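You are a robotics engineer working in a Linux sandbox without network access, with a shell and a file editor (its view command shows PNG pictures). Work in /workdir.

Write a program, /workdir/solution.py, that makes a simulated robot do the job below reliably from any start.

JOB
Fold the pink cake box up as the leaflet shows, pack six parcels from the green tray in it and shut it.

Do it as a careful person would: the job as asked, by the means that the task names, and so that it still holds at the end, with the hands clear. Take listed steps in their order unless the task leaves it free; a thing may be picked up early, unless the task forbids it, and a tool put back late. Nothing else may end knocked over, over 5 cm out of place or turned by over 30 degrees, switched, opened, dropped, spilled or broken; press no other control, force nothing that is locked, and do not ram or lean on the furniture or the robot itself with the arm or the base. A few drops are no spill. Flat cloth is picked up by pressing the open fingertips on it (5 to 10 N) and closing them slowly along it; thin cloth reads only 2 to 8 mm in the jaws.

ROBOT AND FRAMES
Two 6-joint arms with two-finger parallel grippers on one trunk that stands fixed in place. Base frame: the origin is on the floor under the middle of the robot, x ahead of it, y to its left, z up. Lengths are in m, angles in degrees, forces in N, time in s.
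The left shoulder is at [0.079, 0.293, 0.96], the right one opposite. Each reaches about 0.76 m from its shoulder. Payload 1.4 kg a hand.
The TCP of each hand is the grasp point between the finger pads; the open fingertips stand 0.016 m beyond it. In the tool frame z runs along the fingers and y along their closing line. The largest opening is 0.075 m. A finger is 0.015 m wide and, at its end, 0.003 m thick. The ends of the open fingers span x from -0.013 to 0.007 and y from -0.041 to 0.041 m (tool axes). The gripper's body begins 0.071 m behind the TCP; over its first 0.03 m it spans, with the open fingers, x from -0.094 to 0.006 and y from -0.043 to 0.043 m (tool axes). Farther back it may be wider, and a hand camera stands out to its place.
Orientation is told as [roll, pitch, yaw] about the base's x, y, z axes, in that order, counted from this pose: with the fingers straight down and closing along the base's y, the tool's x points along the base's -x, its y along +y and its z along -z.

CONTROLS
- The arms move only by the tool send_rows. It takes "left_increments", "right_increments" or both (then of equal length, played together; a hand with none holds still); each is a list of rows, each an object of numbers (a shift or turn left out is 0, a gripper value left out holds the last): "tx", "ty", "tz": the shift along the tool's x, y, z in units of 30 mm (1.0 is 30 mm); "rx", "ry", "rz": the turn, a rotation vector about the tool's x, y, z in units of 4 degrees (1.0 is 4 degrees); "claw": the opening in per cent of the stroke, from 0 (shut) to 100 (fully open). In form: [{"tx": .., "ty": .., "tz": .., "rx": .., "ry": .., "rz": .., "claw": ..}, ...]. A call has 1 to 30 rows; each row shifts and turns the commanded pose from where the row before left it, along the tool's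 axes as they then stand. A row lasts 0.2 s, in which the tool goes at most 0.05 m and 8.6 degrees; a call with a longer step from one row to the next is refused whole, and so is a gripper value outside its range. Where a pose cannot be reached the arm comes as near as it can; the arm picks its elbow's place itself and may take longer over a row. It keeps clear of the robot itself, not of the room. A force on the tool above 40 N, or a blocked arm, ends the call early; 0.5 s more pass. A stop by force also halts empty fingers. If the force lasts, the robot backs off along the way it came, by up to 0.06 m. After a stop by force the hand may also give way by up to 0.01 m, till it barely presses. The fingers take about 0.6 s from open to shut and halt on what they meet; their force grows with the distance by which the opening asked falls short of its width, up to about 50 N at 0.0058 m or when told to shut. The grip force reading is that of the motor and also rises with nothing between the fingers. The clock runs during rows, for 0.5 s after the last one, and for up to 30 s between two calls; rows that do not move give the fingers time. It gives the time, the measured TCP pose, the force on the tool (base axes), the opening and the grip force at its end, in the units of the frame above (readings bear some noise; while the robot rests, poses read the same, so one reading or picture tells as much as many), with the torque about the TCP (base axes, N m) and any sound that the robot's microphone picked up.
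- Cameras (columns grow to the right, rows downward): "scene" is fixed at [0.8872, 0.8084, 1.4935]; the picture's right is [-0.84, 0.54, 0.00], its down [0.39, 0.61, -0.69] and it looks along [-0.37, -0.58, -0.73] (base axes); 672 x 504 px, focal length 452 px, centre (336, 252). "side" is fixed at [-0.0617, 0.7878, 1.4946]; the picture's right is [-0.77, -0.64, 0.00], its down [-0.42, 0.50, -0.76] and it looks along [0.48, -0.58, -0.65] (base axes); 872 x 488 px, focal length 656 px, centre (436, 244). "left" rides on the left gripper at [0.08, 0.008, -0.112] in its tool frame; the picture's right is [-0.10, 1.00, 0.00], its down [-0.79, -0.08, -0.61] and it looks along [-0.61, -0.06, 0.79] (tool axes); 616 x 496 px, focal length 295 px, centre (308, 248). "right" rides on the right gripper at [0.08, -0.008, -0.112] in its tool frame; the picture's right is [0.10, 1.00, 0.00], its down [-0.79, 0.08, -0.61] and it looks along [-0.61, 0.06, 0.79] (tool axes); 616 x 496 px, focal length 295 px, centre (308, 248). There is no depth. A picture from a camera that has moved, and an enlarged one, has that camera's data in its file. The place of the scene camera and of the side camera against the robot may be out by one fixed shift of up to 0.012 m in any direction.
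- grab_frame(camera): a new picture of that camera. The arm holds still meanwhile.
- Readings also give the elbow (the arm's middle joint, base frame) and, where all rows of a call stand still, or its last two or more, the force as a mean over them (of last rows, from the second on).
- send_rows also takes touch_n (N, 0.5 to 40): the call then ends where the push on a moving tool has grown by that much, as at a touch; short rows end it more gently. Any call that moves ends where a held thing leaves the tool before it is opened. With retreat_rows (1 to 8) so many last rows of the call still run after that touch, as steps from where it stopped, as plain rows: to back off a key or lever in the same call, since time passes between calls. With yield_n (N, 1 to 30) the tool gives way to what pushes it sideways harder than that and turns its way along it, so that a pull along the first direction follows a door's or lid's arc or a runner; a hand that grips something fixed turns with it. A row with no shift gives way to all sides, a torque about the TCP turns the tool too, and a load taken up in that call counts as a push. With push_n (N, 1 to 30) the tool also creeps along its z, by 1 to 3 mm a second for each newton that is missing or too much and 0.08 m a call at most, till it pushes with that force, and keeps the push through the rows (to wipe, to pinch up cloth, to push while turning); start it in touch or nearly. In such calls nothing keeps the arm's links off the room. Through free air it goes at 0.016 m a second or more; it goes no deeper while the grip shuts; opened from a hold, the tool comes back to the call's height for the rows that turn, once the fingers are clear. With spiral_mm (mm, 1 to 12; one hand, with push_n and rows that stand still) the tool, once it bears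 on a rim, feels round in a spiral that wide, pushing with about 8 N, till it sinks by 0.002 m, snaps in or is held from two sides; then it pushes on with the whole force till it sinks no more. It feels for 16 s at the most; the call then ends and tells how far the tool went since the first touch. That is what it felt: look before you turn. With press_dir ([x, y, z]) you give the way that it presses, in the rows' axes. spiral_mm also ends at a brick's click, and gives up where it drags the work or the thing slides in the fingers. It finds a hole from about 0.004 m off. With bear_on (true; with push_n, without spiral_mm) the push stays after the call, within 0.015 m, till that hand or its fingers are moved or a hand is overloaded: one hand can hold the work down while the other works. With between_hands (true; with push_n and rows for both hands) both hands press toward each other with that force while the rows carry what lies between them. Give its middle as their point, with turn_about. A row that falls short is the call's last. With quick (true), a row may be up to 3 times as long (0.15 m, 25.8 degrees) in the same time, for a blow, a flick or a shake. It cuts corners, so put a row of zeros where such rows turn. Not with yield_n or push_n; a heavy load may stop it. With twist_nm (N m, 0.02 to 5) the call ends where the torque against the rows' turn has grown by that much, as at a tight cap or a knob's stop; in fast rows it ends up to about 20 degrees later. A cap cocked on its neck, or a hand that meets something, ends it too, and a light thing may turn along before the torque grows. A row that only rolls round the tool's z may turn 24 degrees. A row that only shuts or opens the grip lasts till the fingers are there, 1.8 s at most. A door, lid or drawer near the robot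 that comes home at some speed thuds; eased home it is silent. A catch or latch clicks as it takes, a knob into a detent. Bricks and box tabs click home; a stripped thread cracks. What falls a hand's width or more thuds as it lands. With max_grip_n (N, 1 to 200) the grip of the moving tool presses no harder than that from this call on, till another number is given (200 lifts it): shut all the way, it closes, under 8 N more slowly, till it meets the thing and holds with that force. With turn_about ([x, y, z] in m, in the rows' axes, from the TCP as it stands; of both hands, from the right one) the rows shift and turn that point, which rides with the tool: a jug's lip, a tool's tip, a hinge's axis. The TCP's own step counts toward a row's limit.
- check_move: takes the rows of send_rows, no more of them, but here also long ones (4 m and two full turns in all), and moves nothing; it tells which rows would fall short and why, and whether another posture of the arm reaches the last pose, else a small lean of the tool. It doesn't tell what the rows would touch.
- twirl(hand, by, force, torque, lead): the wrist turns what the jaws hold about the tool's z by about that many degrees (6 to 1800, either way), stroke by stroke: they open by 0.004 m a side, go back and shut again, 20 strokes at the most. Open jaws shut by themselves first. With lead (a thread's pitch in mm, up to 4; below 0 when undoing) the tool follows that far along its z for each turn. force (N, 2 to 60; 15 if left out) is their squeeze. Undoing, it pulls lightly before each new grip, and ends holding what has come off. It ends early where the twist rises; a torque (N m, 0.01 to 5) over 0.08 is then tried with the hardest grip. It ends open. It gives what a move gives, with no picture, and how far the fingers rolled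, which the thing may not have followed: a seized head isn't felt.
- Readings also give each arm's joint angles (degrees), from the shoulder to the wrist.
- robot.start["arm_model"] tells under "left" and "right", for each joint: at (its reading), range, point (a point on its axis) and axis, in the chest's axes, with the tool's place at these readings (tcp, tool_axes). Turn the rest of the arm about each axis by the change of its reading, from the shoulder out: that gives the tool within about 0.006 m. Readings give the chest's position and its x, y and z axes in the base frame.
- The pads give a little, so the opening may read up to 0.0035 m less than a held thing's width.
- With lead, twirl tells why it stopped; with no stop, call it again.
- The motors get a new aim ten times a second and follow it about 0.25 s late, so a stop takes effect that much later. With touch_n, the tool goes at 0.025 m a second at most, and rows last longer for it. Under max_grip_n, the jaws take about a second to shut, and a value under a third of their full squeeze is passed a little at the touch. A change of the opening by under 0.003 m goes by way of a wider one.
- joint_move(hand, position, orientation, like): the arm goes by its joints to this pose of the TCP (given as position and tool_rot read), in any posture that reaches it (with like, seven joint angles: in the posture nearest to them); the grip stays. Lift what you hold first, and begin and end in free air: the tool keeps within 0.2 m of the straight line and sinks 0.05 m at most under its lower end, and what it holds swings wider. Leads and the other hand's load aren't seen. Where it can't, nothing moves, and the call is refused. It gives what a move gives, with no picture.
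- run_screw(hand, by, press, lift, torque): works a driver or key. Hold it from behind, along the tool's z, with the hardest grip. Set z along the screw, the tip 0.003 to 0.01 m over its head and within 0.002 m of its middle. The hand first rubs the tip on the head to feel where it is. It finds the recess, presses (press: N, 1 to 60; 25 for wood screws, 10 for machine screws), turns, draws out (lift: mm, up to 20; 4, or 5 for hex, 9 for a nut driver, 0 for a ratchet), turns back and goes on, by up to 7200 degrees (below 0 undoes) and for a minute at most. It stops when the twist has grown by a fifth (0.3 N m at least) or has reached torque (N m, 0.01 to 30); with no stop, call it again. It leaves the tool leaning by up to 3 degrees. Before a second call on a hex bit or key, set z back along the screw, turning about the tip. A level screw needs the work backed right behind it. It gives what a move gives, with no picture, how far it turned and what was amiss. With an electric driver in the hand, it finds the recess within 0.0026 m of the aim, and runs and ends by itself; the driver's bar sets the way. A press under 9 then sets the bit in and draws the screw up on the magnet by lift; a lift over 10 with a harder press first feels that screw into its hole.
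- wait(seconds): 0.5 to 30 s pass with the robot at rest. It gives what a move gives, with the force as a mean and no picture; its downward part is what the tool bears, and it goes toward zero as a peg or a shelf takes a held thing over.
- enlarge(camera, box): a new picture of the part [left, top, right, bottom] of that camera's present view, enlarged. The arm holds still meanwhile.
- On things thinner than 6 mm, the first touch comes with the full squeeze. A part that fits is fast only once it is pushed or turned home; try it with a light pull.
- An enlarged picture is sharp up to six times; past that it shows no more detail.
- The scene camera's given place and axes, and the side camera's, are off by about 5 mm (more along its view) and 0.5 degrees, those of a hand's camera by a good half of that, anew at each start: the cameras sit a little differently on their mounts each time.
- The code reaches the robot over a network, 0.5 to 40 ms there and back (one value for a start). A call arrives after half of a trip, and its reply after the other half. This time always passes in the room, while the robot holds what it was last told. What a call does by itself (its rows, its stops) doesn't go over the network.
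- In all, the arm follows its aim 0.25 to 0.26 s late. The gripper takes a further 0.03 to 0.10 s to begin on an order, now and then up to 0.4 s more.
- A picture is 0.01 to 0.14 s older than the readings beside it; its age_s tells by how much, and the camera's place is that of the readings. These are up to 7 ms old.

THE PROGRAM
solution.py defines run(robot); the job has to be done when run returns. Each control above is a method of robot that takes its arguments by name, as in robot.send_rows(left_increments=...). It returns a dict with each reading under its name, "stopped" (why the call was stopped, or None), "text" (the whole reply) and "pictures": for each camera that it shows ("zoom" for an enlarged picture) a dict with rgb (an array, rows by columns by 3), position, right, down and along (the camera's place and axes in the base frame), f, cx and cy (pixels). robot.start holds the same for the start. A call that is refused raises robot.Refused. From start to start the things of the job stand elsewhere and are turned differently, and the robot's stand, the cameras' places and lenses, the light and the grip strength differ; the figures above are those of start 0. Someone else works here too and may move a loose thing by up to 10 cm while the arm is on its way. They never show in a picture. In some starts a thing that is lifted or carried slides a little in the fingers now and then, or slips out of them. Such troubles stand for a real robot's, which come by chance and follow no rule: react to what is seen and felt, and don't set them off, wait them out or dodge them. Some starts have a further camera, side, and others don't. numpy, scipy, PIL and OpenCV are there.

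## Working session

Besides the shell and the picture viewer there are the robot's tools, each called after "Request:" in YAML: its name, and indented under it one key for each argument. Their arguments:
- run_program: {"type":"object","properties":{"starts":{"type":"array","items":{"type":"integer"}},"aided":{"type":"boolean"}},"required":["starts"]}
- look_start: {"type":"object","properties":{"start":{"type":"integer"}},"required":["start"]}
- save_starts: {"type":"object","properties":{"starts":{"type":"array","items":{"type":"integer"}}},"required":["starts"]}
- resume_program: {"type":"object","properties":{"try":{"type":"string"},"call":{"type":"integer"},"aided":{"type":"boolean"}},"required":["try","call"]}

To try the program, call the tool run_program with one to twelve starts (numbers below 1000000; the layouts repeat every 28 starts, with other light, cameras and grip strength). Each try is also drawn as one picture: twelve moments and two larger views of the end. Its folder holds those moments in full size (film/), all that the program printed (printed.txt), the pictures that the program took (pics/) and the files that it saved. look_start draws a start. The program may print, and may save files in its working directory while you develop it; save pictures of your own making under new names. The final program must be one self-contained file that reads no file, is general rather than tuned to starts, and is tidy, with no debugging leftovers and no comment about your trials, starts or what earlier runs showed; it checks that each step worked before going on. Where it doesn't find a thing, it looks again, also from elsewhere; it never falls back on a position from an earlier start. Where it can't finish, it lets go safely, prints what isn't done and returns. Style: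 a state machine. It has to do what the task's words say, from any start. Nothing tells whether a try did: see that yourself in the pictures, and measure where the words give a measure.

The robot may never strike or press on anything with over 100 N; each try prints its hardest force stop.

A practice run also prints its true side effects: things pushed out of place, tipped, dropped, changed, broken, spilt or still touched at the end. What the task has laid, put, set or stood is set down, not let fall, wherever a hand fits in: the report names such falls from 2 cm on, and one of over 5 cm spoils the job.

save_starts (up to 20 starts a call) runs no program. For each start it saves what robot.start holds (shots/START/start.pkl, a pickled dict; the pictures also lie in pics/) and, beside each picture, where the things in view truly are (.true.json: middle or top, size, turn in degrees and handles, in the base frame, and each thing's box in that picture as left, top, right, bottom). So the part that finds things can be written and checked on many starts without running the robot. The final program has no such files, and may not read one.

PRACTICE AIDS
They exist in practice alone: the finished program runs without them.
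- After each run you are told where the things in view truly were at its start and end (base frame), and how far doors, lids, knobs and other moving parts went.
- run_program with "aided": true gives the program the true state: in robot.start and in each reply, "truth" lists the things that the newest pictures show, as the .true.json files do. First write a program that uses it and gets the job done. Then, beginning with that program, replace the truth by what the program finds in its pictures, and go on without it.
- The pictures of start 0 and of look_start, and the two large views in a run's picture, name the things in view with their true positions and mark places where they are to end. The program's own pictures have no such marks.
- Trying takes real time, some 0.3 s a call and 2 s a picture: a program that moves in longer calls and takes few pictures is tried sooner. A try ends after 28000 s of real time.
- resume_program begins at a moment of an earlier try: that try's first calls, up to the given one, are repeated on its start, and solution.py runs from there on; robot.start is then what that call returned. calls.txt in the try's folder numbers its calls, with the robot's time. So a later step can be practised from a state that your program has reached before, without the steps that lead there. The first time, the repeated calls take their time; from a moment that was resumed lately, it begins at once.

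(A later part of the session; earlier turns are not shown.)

Request:
run_program:
  starts: [21]
  aided: true

```text
start 21: the program ran to its end; ended at 1 s after 8 calls; force stops 0; side effects: none; picture: runs/003_start21/film.png
truly, at the start (base frame, m): pink cake box middle [0.451, 0.208, 0.721], turned -28.0 degrees; parcel middle [0.474, -0.108, 0.733], turned 85.0 degrees; pink cake box inside top [0.452, 0.21, 0.723], turned -28.0 degrees; parcel middle [0.551, -0.121, 0.733], turned 76.0 degrees; parcel middle [0.459, -0.2, 0.733], turned 78.0 degrees; parcel middle [0.397, -0.095, 0.733], turned 77.0 degrees; parcel middle [0.536, -0.213, 0.733], turned 83.0 degrees; parcel middle [0.382, -0.187, 0.733], turned 82.0 degrees; pink cake box inner wall middle [0.372, 0.062, 0.721], turned to -0.0 degrees (shut 90.0, open 0.0); pink cake box wall top middle [0.385, 0.086, 0.721], turned to -0.0 degrees (shut 90.0, open 0.0); pink cake box left front ear middle [0.293, 0.166, 0.721], turned to -0.0 degrees (shut 90.0, open 0.0); pink cake box front wall middle [0.399, 0.11, 0.721], turned to -0.0 degrees (shut 90.0, open 0.0); pink cake box left side middle [0.346, 0.265, 0.721], turned to 0.0 degrees (shut 90.0, open 0.0); pink cake box right front ear middle [0.503, 0.053, 0.721], turned to -0.0 degrees (shut 90.0, open 0.0); pink cake box right side middle [0.556, 0.152, 0.721], turned to 0.0 degrees (shut 90.0, open 0.0); pink cake box left back ear middle [0.399, 0.362, 0.721], turned to 0.0 degrees (shut 90.0, open 0.0)
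truly, at the end (base frame, m): pink cake box middle [0.451, 0.208, 0.721], turned -28.0 degrees; parcel middle [0.474, -0.108, 0.733], turned 85.0 degrees; pink cake box inside top [0.452, 0.21, 0.723], turned -28.0 degrees; parcel middle [0.551, -0.121, 0.733], turned 76.0 degrees; parcel middle [0.459, -0.2, 0.733], turned 78.0 degrees; parcel middle [0.397, -0.095, 0.733], turned 77.0 degrees; parcel middle [0.536, -0.213, 0.733], turned 83.0 degrees; parcel middle [0.382, -0.187, 0.733], turned 82.0 degrees; pink cake box inner wall middle [0.372, 0.062, 0.721], turned to -0.0 degrees (shut 90.0, open 0.0); pink cake box wall top middle [0.385, 0.086, 0.721], turned to -0.0 degrees (shut 90.0, open 0.0); pink cake box left front ear middle [0.293, 0.166, 0.721], turned to -0.0 degrees (shut 90.0, open 0.0); pink cake box front wall middle [0.399, 0.11, 0.721], turned to -0.0 degrees (shut 90.0, open 0.0); pink cake box left side middle [0.346, 0.265, 0.721], turned to 0.0 degrees (shut 90.0, open 0.0); pink cake box right front ear middle [0.503, 0.053, 0.721], turned to -0.0 degrees (shut 90.0, open 0.0); pink cake box right side middle [0.556, 0.152, 0.721], turned to 0.0 degrees (shut 90.0, open 0.0); pink cake box left back ear middle [0.399, 0.362, 0.721], turned to 0.0 degrees (shut 90.0, open 0.0)
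truly, parts that move: pink cake box inner wall turns from 90 (shut) to 0 (open) degrees: -0 at the start, -0 to -0 on the way, -0 at the end; pink cake box wall top turns from 90 (shut) to 0 (open) degrees: -0 at the start, -0 to -0 on the way, -0 at the end; pink cake box left front ear turns from 90 (shut) to 0 (open) degrees: -0 at the start, -0 to -0 on the way, -0 at the end; pink cake box front wall turns from 90 (shut) to 0 (open) degrees: -0 at the start, -0 to -0 on the way, -0 at the end; pink cake box left side turns from 90 (shut) to 0 (open) degrees: 0 at the start, 0 to 0 on the way, 0 at the end; pink cake box right front ear turns from 90 (shut) to 0 (open) degrees: -0 at the start, -0 to -0 on the way, -0 at the end; pink cake box right side turns from 90 (shut) to 0 (open) degrees: 0 at the start, 0 to 0 on the way, 0 at the end; pink cake box left back ear turns from 90 (shut) to 0 (open) degrees: 0 at the start, 0 to 0 on the way, 0 at the end
': [0.397, -0.095, 0.733], 'size': [0.064, 0.036, 0.019], 'yaw': 77.0, 'tilt': 0, 'foot_top_z': [0.724, 0.743]}, {'name': 'parcel', 'centre': [0.536, -0.213, 0.733], 'size': [0.064, 0.036, 0.019], 'yaw': 83.0, 'tilt': 0, 'foot_top_z': [0.724, 0.743]}, {'name': 'parcel', 'centre': [0.382, -0.187, 0.733], 'size': [0.064, 0.036, 0.019], 'yaw': 82.0, 'tilt': 0, 'foot_top_z': [0.724, 0.743]}, {'name': 'pink cake box inner wall', 'centre': [0.372, 0.062, 0.721], 'handles': [[0.365, 0.047, 0.721]], 'moves': 'turns', 'axis': [-0.88, 0.47, 0.0], 'pivot': [0.384, 0.083, 0.721], 'now': -0.0, 'shut_open': [90.0, 0.0]}, {'name': 'pink cake box wall top', 'centre': [0.385, 0.086, 0.721], 'moves': 'turns', 'axis': [-0.88, 0.47, 0.0], 'pivot': [0.387, 0.089, 0.721], 'now': -0.0, 'shut_open': [90.0, 0.0]}, {'name': 'pink cake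 box left front ear', 'centre': [0.293, 0.166, 0.721], 'handles': [[0.291, 0.141, 0.721]], 'moves': 'turns', 'axis': [-0.88, 0.47, 0.0], 'pivot': [0.306, 0.192, 0.721], 'now': -0.0, 'shut_open': [90.0, 0.0]}, {'name': 'pink cake box front wall', 'centre': [0.399, 0.11, 0.721], 'moves': 'turns', 'axis': [-0.88, 0.47, 0.0], 'pivot': [0.41, 0.132, 0.721], 'now': -0.0, 'shut_open': [90.0, 0.0]}, {'name': 'pink cake box left side', 'centre': [0.346, 0.265, 0.721], 'moves': 'turns', 'axis': [0.47, 0.88, 0.0], 'pivot': [0.368, 0.253, 0.721], 'now': 0.0, 'shut_open': [90.0, 0.0]}, {'name': 'pink cake box right front ear', 'centre': [0.503, 0.053, 0.721], 'handles': [[0.488, 0.035, 0.721]], 'moves': 'turns', 'axis': [-0.88, 0.47, 0.0], 'pivot': [0.517, 0.079, 0.721], 'now': -0.0, 'shut_open': [90.0, 0.0]}, {'name': 'pink cake box right side', 'centre': [0.556, 0.152, 0.721], 'moves': 'turns', 'axis': [-0.47, -0.88, 0.0], 'pivot': [0.534, 0.164, 0.721], 'now': 0.0, 'shut_open': [90.0, 0.0]}, {'name': 'pink cake box left back ear', 'centre': [0.399, 0.362, 0.721], 'handles': [[0.417, 0.376, 0.721]], 'moves': 'turns', 'axis': [0.88, -0.47, 0.0], 'pivot': [0.385, 0.338, 0.721], 'now': 0.0, 'shut_open': [90.0, 0.0]}]
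['Refused', '__class__', '__delattr__', '__dict__', '__dir__', '__doc__', '__eq__', '__firstlineno__', '__format__', '__ge__', '__getattr__', '__getattribute__', '__getstate__', '__gt__', '__hash__', '__init__', '__init_subclass__', '__le__', '__lt__', '__module__', '__ne__', '__new__', '__reduce__', '__reduce_ex__', '__repr__', '__setattr__', '__sizeof__', '__static_attributes__', '__str__', '__subclasshook__', '__weakref__', '_answer', '_n', 'start']
```

```bash
cd /workdir; ls -R runs/003_start21; cat runs/003_start21/calls.txt; head -c 600 runs/003_start21/printed.txt
```

```text
runs/003_start21:
calls.txt
film
film.png
pics
printed.txt
solution.py
z0.png
z1.png
z2.png
z3.png
z4.png
z5.png
z6.png
z7.png

runs/003_start21/film:
00_0s.png
01_0s.png
02_0s.png
03_0s.png
04_0s.png
05_0s.png
06_1s.png
07_1s.png
08_1s.png
09_1s.png
10_1s.png
11_1s.png

runs/003_start21/pics:
000_left.json
000_left.png
000_right.json
000_right.png
000_scene.json
000_scene.png
000_side.json
000_side.png
001_zoom.json
001_zoom.png
002_zoom.json
002_zoom.png
003_zoom.json
003_zoom.png
004_zoom.json
004_zoom.png
005_zoom.json
005_zoom.png
006_zoom.json
006_zoom.png
007_zoom.json
007_zoom.png
008_zoom.json
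008_zoom.png
1 0.1 s enlarge
2 0.2 s enlarge
3 0.4 s enlarge
4 0.5 s enlarge
5 0.7 s enlarge
6 0.9 s enlarge
7 1.0 s enlarge
8 1.2 s enlarge
2.29 times; it has an f, cx and cy of its own (504, 672, 3)
 (504, 672, 3)
 (504, 672, 3)
 (504, 672, 3)
 (504, 672, 3)
 (504, 672, 3)
 (504, 672, 3)
 (504, 672, 3)
[{'name': 'pink cake box', 'centre': [0.451, 0.208, 0.721], 'size': [0.189, 0.173, 0.003], 'yaw': -28.0, 'tilt': 0, 'foot_top_z': [0.72, 0.723]}, {'name': 'parcel', 'centre': [0.474, -0.108, 0.733], 'size': [0.064, 0.036, 0.019], 'yaw': 85.0, 'tilt': 0, 'foot_top_z': [0.724, 0.743]}, {'name': 'pink cake box inside', 'top': [0.452, 0.21, 0.723], 'size': [0.162, 0.136], 'yaw': -28.0}, {'name': 'parcel', 'centre': [0.551, -0.121, 0.73
```

View /workdir/runs/003_start21/z0.png

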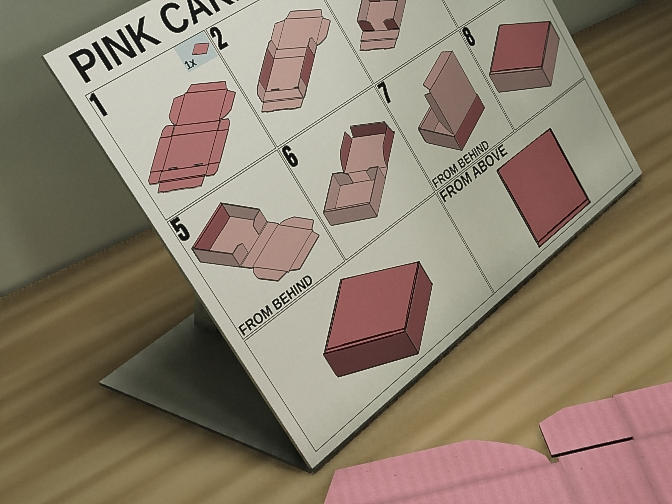

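View /workdir/runs/003_start21/z5.png

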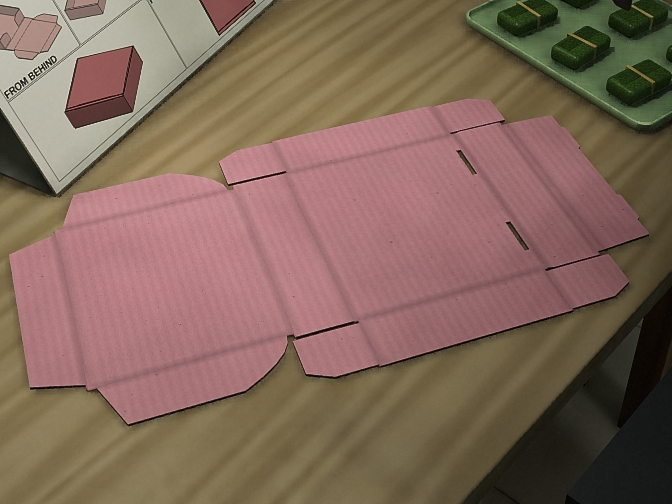

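```bash
cd /workdir; cat > solution.py <<'E'
import numpy as np
from PIL import Image
def run(robot):
    ims=[]
    for (x,y) in ((466,82),(500,108),(536,132),(578,160),(450,125),(482,152),(516,178),(555,208),(448,180),(502,240)):
        r=robot.enlarge(camera='scene',box=[x-44,y-33,x+44,y+33])
        ims.append(r['pictures']['zoom']['rgb'])
    Image.fromarray(np.vstack([np.hstack(ims[0:2]),np.hstack(ims[2:4])])).save('a.png')
    Image.fromarray(np.vstack([np.hstack(ims[4:6]),np.hstack(ims[6:8])])).save('b.png')
    Image.fromarray(np.hstack(ims[8:10])).save('c.png')
E
```

```text
(no output)
```

Request:
run_program:
  starts: [7]

```text
start 7: the program ran to its end; ended at 0 s after 10 calls; force stops 0; side effects: none; picture: runs/004_start7/film.png
truly, at the start (base frame, m): pink cake box middle [0.383, 0.287, 0.721], turned 20.0 degrees; parcel middle [0.362, -0.089, 0.733], turned 84.0 degrees; pink cake box inside top [0.382, 0.288, 0.723], turned 20.0 degrees; parcel middle [0.517, -0.112, 0.733], turned 85.0 degrees; parcel middle [0.453, -0.007, 0.733], turned 87.0 degrees; parcel middle [0.376, 0.004, 0.733], turned 79.0 degrees; parcel middle [0.53, -0.019, 0.733], turned 78.0 degrees; parcel middle [0.439, -0.1, 0.733], turned 80.0 degrees; pink cake box left front ear middle [0.309, 0.14, 0.721], turned to -0.0 degrees (shut 90.0, open 0.0); pink cake box front wall middle [0.421, 0.182, 0.721], turned to -0.0 degrees (shut 90.0, open 0.0); pink cake box wall top middle [0.43, 0.156, 0.721], turned to -0.0 degrees (shut 90.0, open 0.0); pink cake box inner wall middle [0.44, 0.13, 0.721], turned to -0.0 degrees (shut 90.0, open 0.0); pink cake box left side middle [0.271, 0.246, 0.721], turned to 0.0 degrees (shut 90.0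, open 0.0); pink cake box right front ear middle [0.533, 0.221, 0.721], turned to -0.0 degrees (shut 90.0, open 0.0); pink cake box right side middle [0.495, 0.327, 0.721], turned to 0.0 degrees (shut 90.0, open 0.0); pink cake box left back ear middle [0.233, 0.35, 0.721], turned to 0.0 degrees (shut 90.0, open 0.0)
truly, at the end (base frame, m): pink cake box middle [0.383, 0.287, 0.721], turned 20.0 degrees; parcel middle [0.362, -0.089, 0.733], turned 84.0 degrees; pink cake box inside top [0.382, 0.288, 0.723], turned 20.0 degrees; parcel middle [0.517, -0.112, 0.733], turned 85.0 degrees; parcel middle [0.453, -0.007, 0.733], turned 87.0 degrees; parcel middle [0.376, 0.004, 0.733], turned 79.0 degrees; parcel middle [0.53, -0.019, 0.733], turned 78.0 degrees; parcel middle [0.439, -0.1, 0.733], turned 80.0 degrees; pink cake box left front ear middle [0.309, 0.14, 0.721], turned to -0.0 degrees (shut 90.0, open 0.0); pink cake box front wall middle [0.421, 0.182, 0.721], turned to -0.0 degrees (shut 90.0, open 0.0); pink cake box wall top middle [0.43, 0.156, 0.721], turned to -0.0 degrees (shut 90.0, open 0.0); pink cake box inner wall middle [0.44, 0.13, 0.721], turned to -0.0 degrees (shut 90.0, open 0.0); pink cake box left side middle [0.271, 0.246, 0.721], turned to 0.0 degrees (shut 90.0, open 0.0); pink cake box right front ear middle [0.533, 0.221, 0.721], turned to -0.0 degrees (shut 90.0, open 0.0); pink cake box right side middle [0.495, 0.327, 0.721], turned to 0.0 degrees (shut 90.0, open 0.0); pink cake box left back ear middle [0.233, 0.35, 0.721], turned to 0.0 degrees (shut 90.0, open 0.0)
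truly, parts that move: pink cake box left front ear turns from 90 (shut) to 0 (open) degrees: -0 at the start, -0 to -0 on the way, -0 at the end; pink cake box front wall turns from 90 (shut) to 0 (open) degrees: -0 at the start, -0 to -0 on the way, -0 at the end; pink cake box wall top turns from 90 (shut) to 0 (open) degrees: -0 at the start, -0 to -0 on the way, -0 at the end; pink cake box inner wall turns from 90 (shut) to 0 (open) degrees: -0 at the start, -0 to -0 on the way, -0 at the end; pink cake box left side turns from 90 (shut) to 0 (open) degrees: 0 at the start, 0 to 0 on the way, 0 at the end; pink cake box right front ear turns from 90 (shut) to 0 (open) degrees: -0 at the start, -0 to -0 on the way, -0 at the end; pink cake box right side turns from 90 (shut) to 0 (open) degrees: 0 at the start, 0 to 0 on the way, 0 at the end; pink cake box left back ear turns from 90 (shut) to 0 (open) degrees: 0 at the start, 0 to 0 on the way, 0 at the end
```

View /workdir/runs/004_start7/a.png

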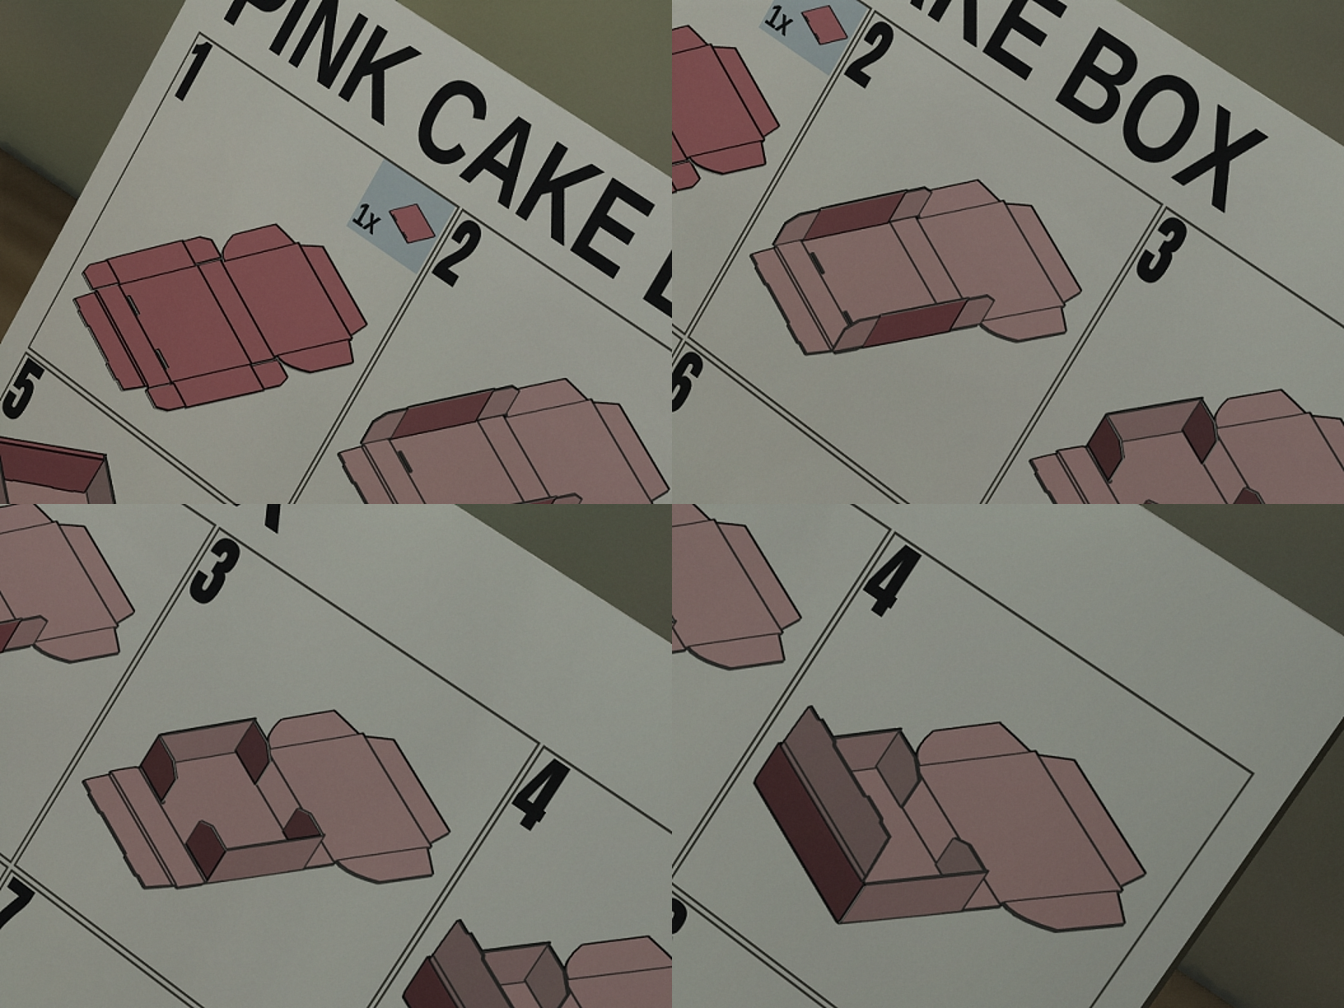

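View /workdir/runs/004_start7/b.png

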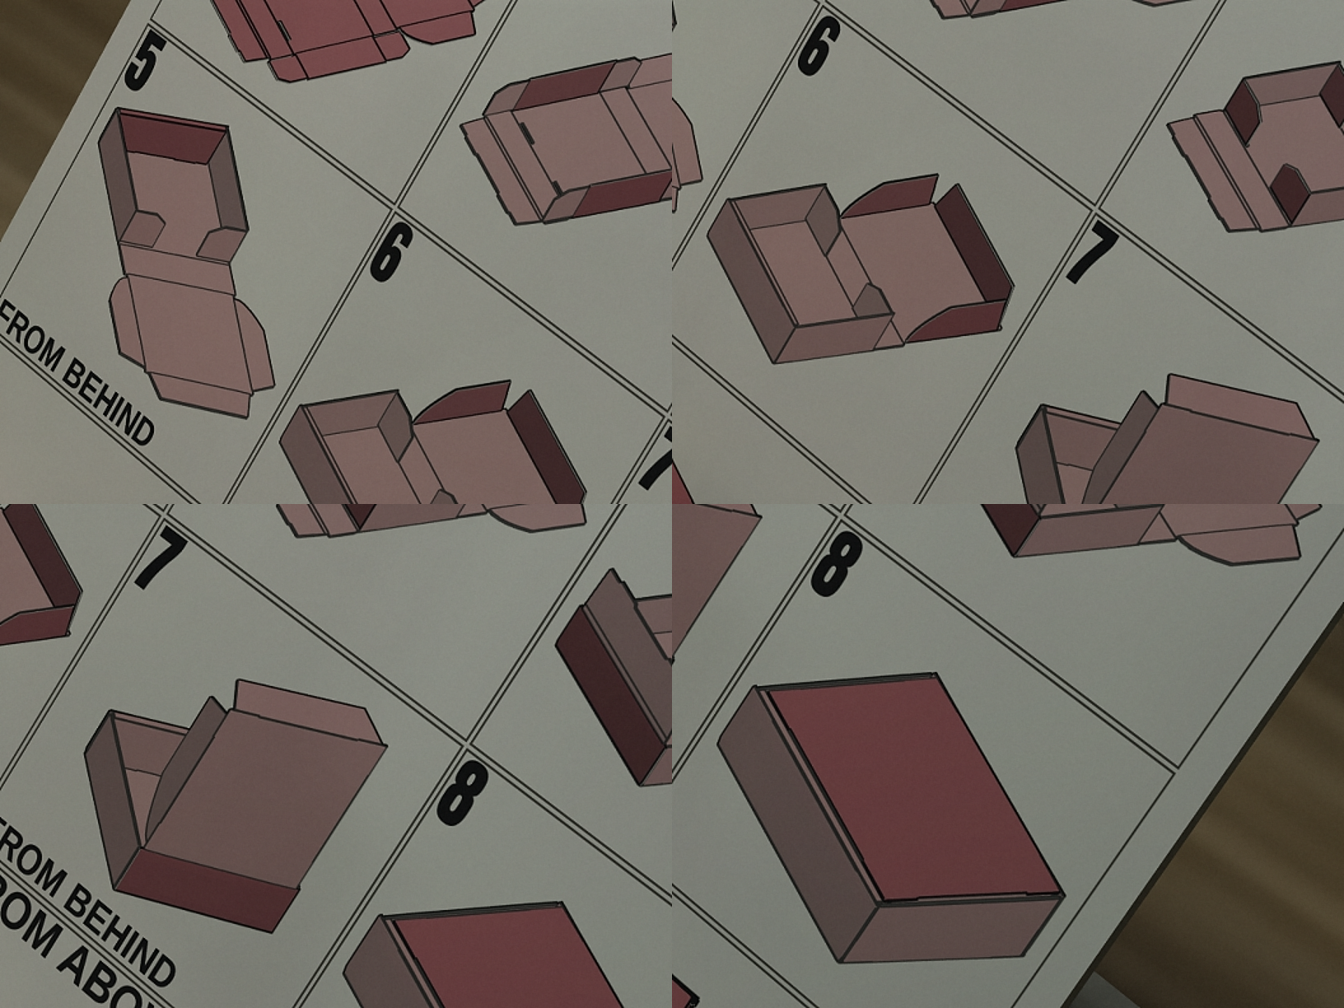

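View /workdir/runs/004_start7/c.png

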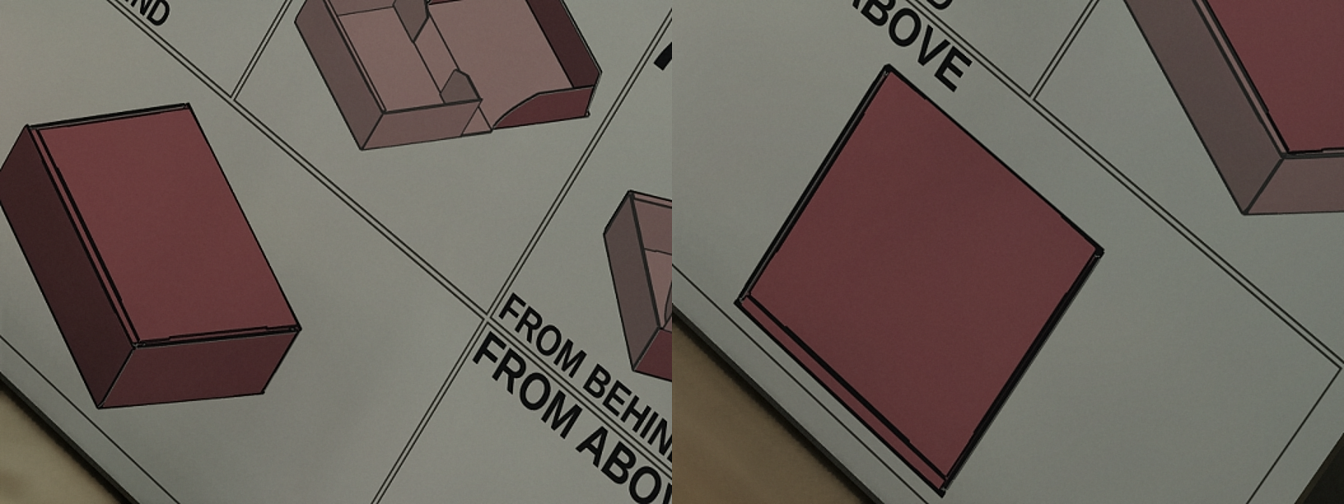

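```bash
cd /workdir
cat > solution.py <<'E'
import numpy as np, pickle
from PIL import Image
def run(robot):
    ps=[]
    for box in ([240,220,560,460],[240,230,400,350],[240,290,400,410],[320,240,480,360],[320,300,480,420],[400,250,560,370],[400,310,560,430]):
        r=robot.enlarge(camera='scene',box=box)
        ps.append(r['pictures']['zoom'])
    pickle.dump((ps,robot.start['truth']),open('ps.pkl','wb'))
    print(r['text'])
    r=robot.grab_frame(camera='left'); print(r['text']); print(r.keys())
    r=robot.send_rows(left_increments=[{'tz':-1.0}]); print(r['text']); print(r.keys(), r['pictures'].keys())
    r=robot.wait(seconds=0.5); print(r['text']); print(r.keys(), len(r.get('truth',[])))
    r=robot.check_move(left_increments=[{'tz':-1.0},{'ty':30}]); print(r)
E
```

```text
(no output)
```

Request:
run_program:
  starts: [12]
  aided: true

```text
start 12: the program ran to its end; ended at 2 s after 11 calls; force stops 0; side effects: none; picture: runs/005_start12/film.png
truly, at the start (base frame, m): pink cake box middle [0.479, 0.197, 0.721], turned 22.0 degrees; parcel middle [0.505, -0.123, 0.733], turned -45.0 degrees; pink cake box inside top [0.479, 0.199, 0.723], turned 22.0 degrees; parcel middle [0.391, -0.23, 0.733], turned -44.0 degrees; parcel middle [0.455, -0.299, 0.733], turned -51.0 degrees; parcel middle [0.448, -0.177, 0.733], turned -49.0 degrees; parcel middle [0.569, -0.192, 0.733], turned -50.0 degrees; parcel middle [0.512, -0.245, 0.733], turned -42.0 degrees; pink cake box left side middle [0.369, 0.154, 0.721], turned to 0.0 degrees (shut 90.0, open 0.0); green tray middle [0.48, -0.211, 0.726], turned -47.0 degrees; pink cake box left front ear middle [0.41, 0.049, 0.721], turned to -0.0 degrees (shut 90.0, open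 0.0); pink cake box left back ear middle [0.328, 0.257, 0.721], turned to 0.0 degrees (shut 90.0, open 0.0); pink cake box front wall middle [0.52, 0.094, 0.721], turned to -0.0 degrees (shut 90.0, open 0.0); pink cake box wall top middle [0.531, 0.068, 0.721], turned to -0.0 degrees (shut 90.0, open 0.0); pink cake box inner wall middle [0.541, 0.042, 0.721], turned to -0.0 degrees (shut 90.0, open 0.0); pink cake box back wall middle [0.439, 0.301, 0.721], turned to -0.0 degrees (shut 90.0, open 0.0)
truly, at the end (base frame, m): pink cake box middle [0.479, 0.197, 0.721], turned 22.0 degrees; parcel middle [0.505, -0.123, 0.733], turned -45.0 degrees; pink cake box inside top [0.479, 0.199, 0.723], turned 22.0 degrees; parcel middle [0.391, -0.23, 0.733], turned -44.0 degrees; parcel middle [0.455, -0.299, 0.733], turned -51.0 degrees; parcel middle [0.448, -0.177, 0.733], turned -49.0 degrees; parcel middle [0.569, -0.192, 0.733], turned -50.0 degrees; parcel middle [0.512, -0.245, 0.733], turned -42.0 degrees; green tray middle [0.48, -0.211, 0.726], turned -47.0 degrees; pink cake box left side middle [0.369, 0.154, 0.721], turned to 0.0 degrees (shut 90.0, open 0.0); pink cake box left front ear middle [0.41, 0.049, 0.721], turned to -0.0 degrees (shut 90.0, open 0.0); pink cake box left back ear middle [0.328, 0.257, 0.721], turned to 0.0 degrees (shut 90.0, open 0.0); pink cake box front wall middle [0.52, 0.094, 0.721], turned to -0.0 degrees (shut 90.0, open 0.0); pink cake box wall top middle [0.531, 0.068, 0.721], turned to -0.0 degrees (shut 90.0, open 0.0); pink cake box inner wall middle [0.541, 0.042, 0.721], turned to -0.0 degrees (shut 90.0, open 0.0); pink cake box back wall middle [0.439, 0.301, 0.721], turned to -0.0 degrees (shut 90.0, open 0.0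)
truly, parts that move: pink cake box left side turns from 90 (shut) to 0 (open) degrees: 0 at the start, 0 to 0 on the way, 0 at the end; pink cake box left front ear turns from 90 (shut) to 0 (open) degrees: -0 at the start, -0 to -0 on the way, -0 at the end; pink cake box left back ear turns from 90 (shut) to 0 (open) degrees: 0 at the start, 0 to 0 on the way, 0 at the end; pink cake box front wall turns from 90 (shut) to 0 (open) degrees: -0 at the start, -0 to -0 on the way, -0 at the end; pink cake box wall top turns from 90 (shut) to 0 (open) degrees: -0 at the start, -0 to -0 on the way, -0 at the end; pink cake box inner wall turns from 90 (shut) to 0 (open) degrees: -0 at the start, -0 to -0 on the way, -0 at the end; pink cake box back wall turns from 90 (shut) to 0 (open) degrees: -0 at the start, -0 to -0 on the way, -0 at the end
'centre': [0.505, -0.123, 0.733], 'size': [0.064, 0.036, 0.019], 'yaw': -45.0, 'tilt': 0, 'foot_top_z': [0.724, 0.743]}, {'name': 'pink cake box inside', 'top': [0.479, 0.199, 0.723], 'size': [0.162, 0.136], 'yaw': 22.0}, {'name': 'parcel', 'centre': [0.391, -0.23, 0.733], 'size': [0.064, 0.036, 0.019], 'yaw': -44.0, 'tilt': 0, 'foot_top_z': [0.724, 0.743]}, {'name': 'parcel', 'centre': [0.455, -0.299, 0.733], 'size': [0.064, 0.036, 0.019], 'yaw': -51.0, 'tilt': 0, 'foot_top_z': [0.724, 0.743]}, {'name': 'parcel', 'centre': [0.448, -0.177, 0.733], 'size': [0.064, 0.036, 0.019], 'yaw': -49.0, 'tilt': 0, 'foot_top_z': [0.724, 0.743]}, {'name': 'parcel', 'centre': [0.569, -0.192, 0.733], 'size': [0.064, 0.036, 0.019], 'yaw': -50.0, 'tilt': 0, 'foot_top_z': [0.724, 0.743]}, {'name': 'parcel', 'centre': [0.512, -0.245, 0.733], 'size': [0.064, 0.036, 0.019], 'yaw': -42.0, 'tilt': 0, 'foot_top_z': [0.724, 0.743]}, {'name': 'green tray',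 'centre': [0.48, -0.211, 0.726], 'size': [0.2, 0.26, 0.012], 'yaw': -47.0, 'tilt': 0, 'foot_top_z': [0.72, 0.732]}, {'name': 'pink cake box left side', 'centre': [0.369, 0.154, 0.721], 'moves': 'turns', 'axis': [-0.37, 0.93, 0.0], 'pivot': [0.392, 0.163, 0.721], 'now': 0.0, 'shut_open': [90.0, 0.0]}, {'name': 'pink cake box left front ear', 'centre': [0.41, 0.049, 0.721], 'handles': [[0.428, 0.032, 0.721]], 'moves': 'turns', 'axis': [-0.93, -0.37, 0.0], 'pivot': [0.399, 0.076, 0.721], 'now': -0.0, 'shut_open': [90.0, 0.0]}, {'name': 'pink cake box left back ear', 'centre': [0.328, 0.257, 0.721], 'handles': [[0.33, 0.28, 0.721]], 'moves': 'turns', 'axis': [0.93, 0.37, 0.0], 'pivot': [0.338, 0.231, 0.721], 'now': 0.0, 'shut_open': [90.0, 0.0]}, {'name': 'pink cake box front wall', 'centre': [0.52, 0.094, 0.721], 'moves': 'turns', 'axis': [-0.93, -0.37, 0.0], 'pivot': [0.511, 0.117, 0.721], 'now': -0.0, 'shut_open': [90.0, 0.0]}, {'name': 'pink cake box wall top', 'centre': [0.531, 0.068, 0.721], 'moves': 'turns', 'axis': [-0.93, -0.37, 0.0], 'pivot': [0.529, 0.071, 0.721], 'now': -0.0, 'shut_open': [90.0, 0.0]}, {'name': 'pink cake box inner wall', 'centre': [0.541, 0.042, 0.721], 'handles': [[0.547, 0.027, 0.721]], 'moves': 'turns', 'axis': [-0.93, -0.37, 0.0], 'pivot': [0.532, 0.065, 0.721], 'now': -0.0, 'shut_open': [90.0, 0.0]}, {'name': 'pink cake box back wall', 'centre': [0.439, 0.301, 0.721], 'moves': 'turns', 'axis': [0.93, 0.37, 0.0], 'pivot': [0.448, 0.278, 0.721], 'now': -0.0, 'shut_open': [90.0, 0.0]}], 'pictures': {}}
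```

```bash
cd /workdir; cut -c1-330 runs/005_start12/printed.txt | head -70; cat > rect.py <<'E'
import pickle,numpy as np,cv2,sys
ps,truth=pickle.load(open('runs/005_start12/ps.pkl','rb'))
c=np.array([0.479,0.197,0.723]); a=np.radians(21.7)
R=np.array([[np.cos(a),-np.sin(a),0],[np.sin(a),np.cos(a),0],[0,0,1]])
s=0.0003
ys=np.arange(-0.2,0.36,s); xs=np.arange(-0.16,0.16,s)
Y,X=np.meshgrid(ys,xs)
P=c+np.stack([X,Y,0*X],-1)@R.T
out=None
for p in ps:
    d=P-p['position']; z=d@p['along']; u=p['cx']+p['f']*(d@p['right'])/z-0.5; v=p['cy']+p['f']*(d@p['down'])/z-0.5
    im=cv2.remap(p['rgb'],u.astype('f4'),v.astype('f4'),cv2.INTER_LINEAR)
    m=(u>1)&(u<670)&(v>1)&(v<502)
    if out is None: out=im
    out[m]=im[m]
cv2.imwrite('pics/rect.png',out[...,::-1])
E
python3 rect.py
```

```text
4.20 times; it has an f, cx and cy of its own
taken
dict_keys(['stopped', 'text', 'taken', 'truth', 'pictures'])
time: 0.8
left_position: [0.3267, 0.0813, 0.9603]
left_tool_rot: [-1.1, -1.0, -0.5]
left_ft_force: [0.8, -1.0, -0.5]
left_moment: [0.01, -0.01, -0.01]
left_grip_width: 0.075
left_finger_force: 0.1
left_joint angles: [35.0, 22.8, 0.0, 81.5, 74.3, 89.6, 34.5]
left_elbow: [0.1599, 0.23, 1.203]
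right_position: [0.3902, -0.2364, 0.9332]
right_tool_rot: [0.4, -0.4, 0.5]
right_ft_force: [1.2, 0.8, 0.9]
right_moment: [0.03, -0.01, 0.0]
right_grip_width: 0.075
right_finger_force: 0.1
right_joint angles: [9.5, 23.9, 0.0, 86.2, 69.5, 89.6, 9.1]
right_elbow: [0.1851, -0.279, 1.2012]
left joints allow a turn about the tool's z of: [160.0, -80.0]
chest position: [0.0001, 0.0002, 0.9599]
chest axes: [[1.0, 0.0, 0.0], [0.0, 1.0, 0.0], [0.0, 0.0, 1.0]]
dict_keys(['stopped', 'text', 'time', 'left_position', 'left_tool_rot', 'left_ft_force', 'left_moment', 'left_grip_width', 'left_finger_force', 'left_joint angles', 'left_elbow', 'right_position', 'right_tool_rot', 'right_ft_force', 'right_moment', 'right_grip_width', 'right_finger_force', 'right_joint angles', 'right_elbow', "l
time: 1.8
left_position: [0.3237, 0.0837, 0.9613]
left_tool_rot: [-0.6, -0.2, -0.6]
left_ft_force: [-0.7, 0.7, -2.1]
left_mean force: [0.3, 0.13, -1.59]
left_moment: [-0.03, -0.03, 0.01]
left_grip_width: 0.075
left_finger_force: 0.2
left_joint angles: [35.0, 22.8, 0.0, 81.4, 75.4, 89.6, 34.5]
left_elbow: [0.1599, 0.23, 1.203]
right_position: [0.3901, -0.2364, 0.9332]
right_tool_rot: [0.4, -0.4, 0.5]
right_ft_force: [-0.4, -0.1, 0.0]
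right_mean force: [0.11, -0.1, 0.07]
right_moment: [0.03, -0.01, -0.01]
right_grip_width: 0.075
right_finger_force: 0.2
right_joint angles: [9.5, 23.9, 0.0, 86.2, 69.5, 89.6, 9.1]
right_elbow: [0.1851, -0.279, 1.2012]
chest position: [0.0001, 0.0002, 0.9599]
chest axes: [[1.0, 0.0, 0.0], [0.0, 1.0, 0.0], [0.0, 0.0, 1.0]]
dict_keys(['stopped', 'text', 'time', 'left_position', 'left_tool_rot', 'left_ft_force', 'left_mean force', 'left_moment', 'left_grip_width', 'left_finger_force', 'left_joint angles', 'left_elbow', 'right_position', 'right_tool_rot', 'right_ft_force', 'right_mean force', 'right_moment', 'right_grip_width', 'right_finger_force', 
{'stopped': None, 'text': 'left hand would fall short: row 2 (row 2: joint 4 at its end (1 is at the shoulder); short by 0.401 m and 0.0 degrees; no clear posture reaches the last pose from here)', 'left hand would fall short': 'row 2 (row 2: joint 4 at its end (1 is at the shoulder); short by 0.401 m and 0.0 degrees; no clear p
```

View /workdir/pics/rect.png

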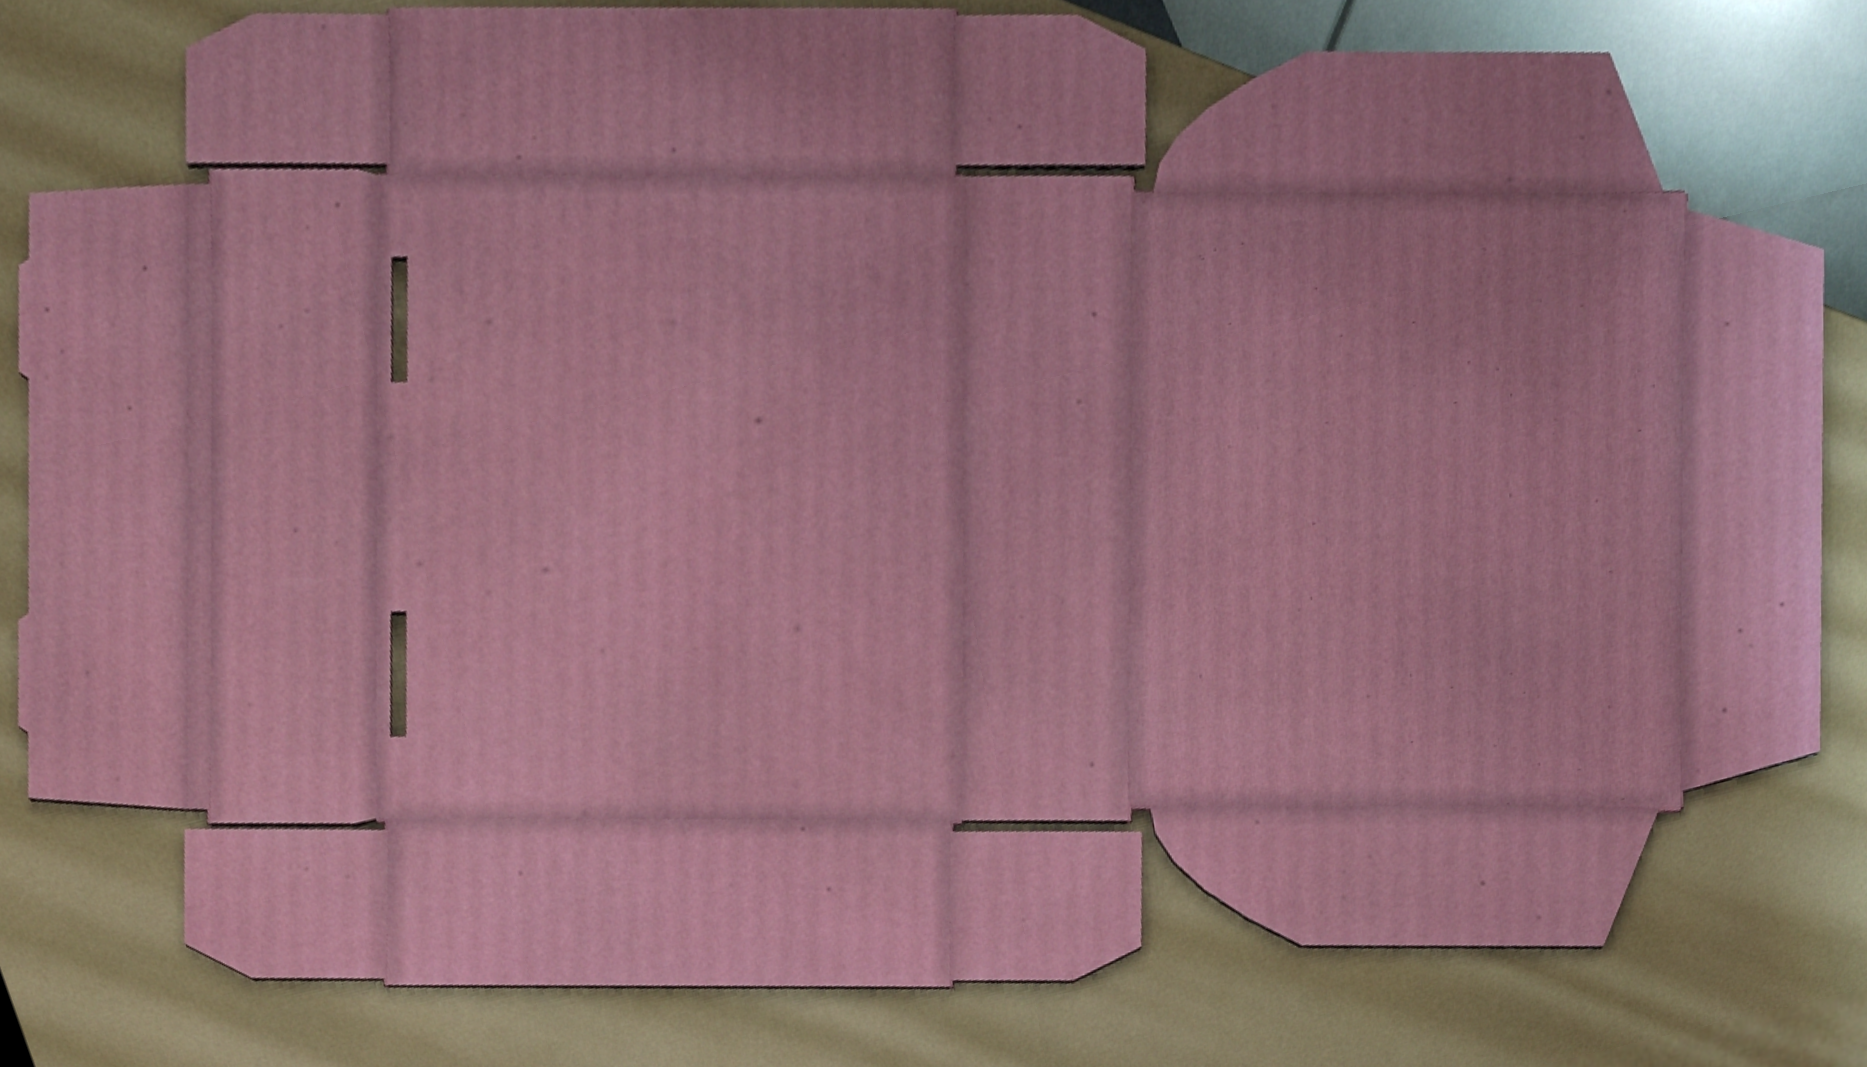

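```bash
cd /workdir; python3 - <<'E'
import json,glob,numpy as np,collections
acc=collections.defaultdict(list)
for i in range(28):
    th={}
    for f in glob.glob(f'shots/{i}/pics/*.true.json'):
        for t in json.load(open(f))['things']: th[t['name']]=t
    b=th['pink cake box']; c=np.array(b['centre']); a=np.radians(b['yaw'])
    R=np.array([[np.cos(a),-np.sin(a),0],[np.sin(a),np.cos(a),0],[0,0,1]])
    for n,t in th.items():
        if 'pivot' in t:
            acc[n].append(np.r_[(t['pivot']-c)@R,(t['centre']-c)@R,(t.get('handles',[c])[0]-c)@R])
        elif 'top' in t: acc[n].append((t['top']-c)@R)
        elif n=='green tray': print(i,t['centre'],t['yaw'],end='; ')
print()
for n,v in acc.items(): print(n,len(v),(np.mean(v,0)*1000).round(1))
E
```

```text
1 [0.442, -0.198, 0.726] -147.0; 2 [0.42, -0.148, 0.726] -108.0; 3 [0.412, -0.172, 0.726] 109.0; 5 [0.519, -0.115, 0.726] -16.0; 6 [0.363, -0.282, 0.726] -20.0; 11 [0.442, -0.221, 0.726] 179.0; 12 [0.48, -0.211, 0.726] -47.0; 15 [0.415, -0.198, 0.726] 119.0; 16 [0.464, -0.208, 0.726] -139.0; 17 [0.477, -0.205, 0.726] 56.0; 18 [0.399, -0.268, 0.726] 86.0; 19 [0.52, -0.257, 0.726] 39.0; 20 [0.449, -0.196, 0.726] -129.0; 23 [0.622, -0.097, 0.726] -87.0; 24 [0.493, -0.247, 0.726] 35.0; 27 [0.471, -0.169, 0.726] -158.0; 
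pink cake box inside 28 [-0.1  1.8  2. ]
pink cake box left front ear 28 [-119.8  -83.1    0.  -119.  -112.5    0.  -109.2 -135.3    0. ]
pink cake box wall top 28 [  -0.  -135.6    0.    -0.  -139.1    0.     0.     0.     0. ]
pink cake box inner wall 26 [-0.000e+00 -1.423e+02  0.000e+00  0.000e+00 -1.667e+02  0.000e+00
  1.000e-01 -1.828e+02  0.000e+00]
pink cake box front wall 28 [-1.000e-01 -8.650e+01  0.000e+00  0.000e+00 -1.113e+02  0.000e+00
  0.000e+00  0.000e+00  0.000e+00]
pink cake box left side 28 [-9.460e+01 -0.000e+00  0.000e+00 -1.192e+02  1.000e-01  0.000e+00
  0.000e+00  0.000e+00  0.000e+00]
pink cake box right front ear 14 [ 119.8  -83.3    0.   119.2 -112.5    0.   114.9 -135.2    0. ]
pink cake box left back ear 27 [-119.8   83.2    0.  -119.1  110.8    0.  -109.3  131.7    0. ]
pink cake box right side 5 [ 94.5   0.2   0.  119.    0.2   0.    0.    0.    0. ]
pink cake box back wall 16 [ -0.   86.8   0.   -0.  111.3   0.    0.    0.    0. ]
pink cake box left lid wing 6 [ -90.   217.6    0.  -109.1  220.6    0.  -123.2  231.7    0. ]
pink cake box lid 1 [0.000e+00 1.359e+02 0.000e+00 2.000e-01 2.169e+02 0.000e+00 0.000e+00
 0.000e+00 0.000e+00]
```

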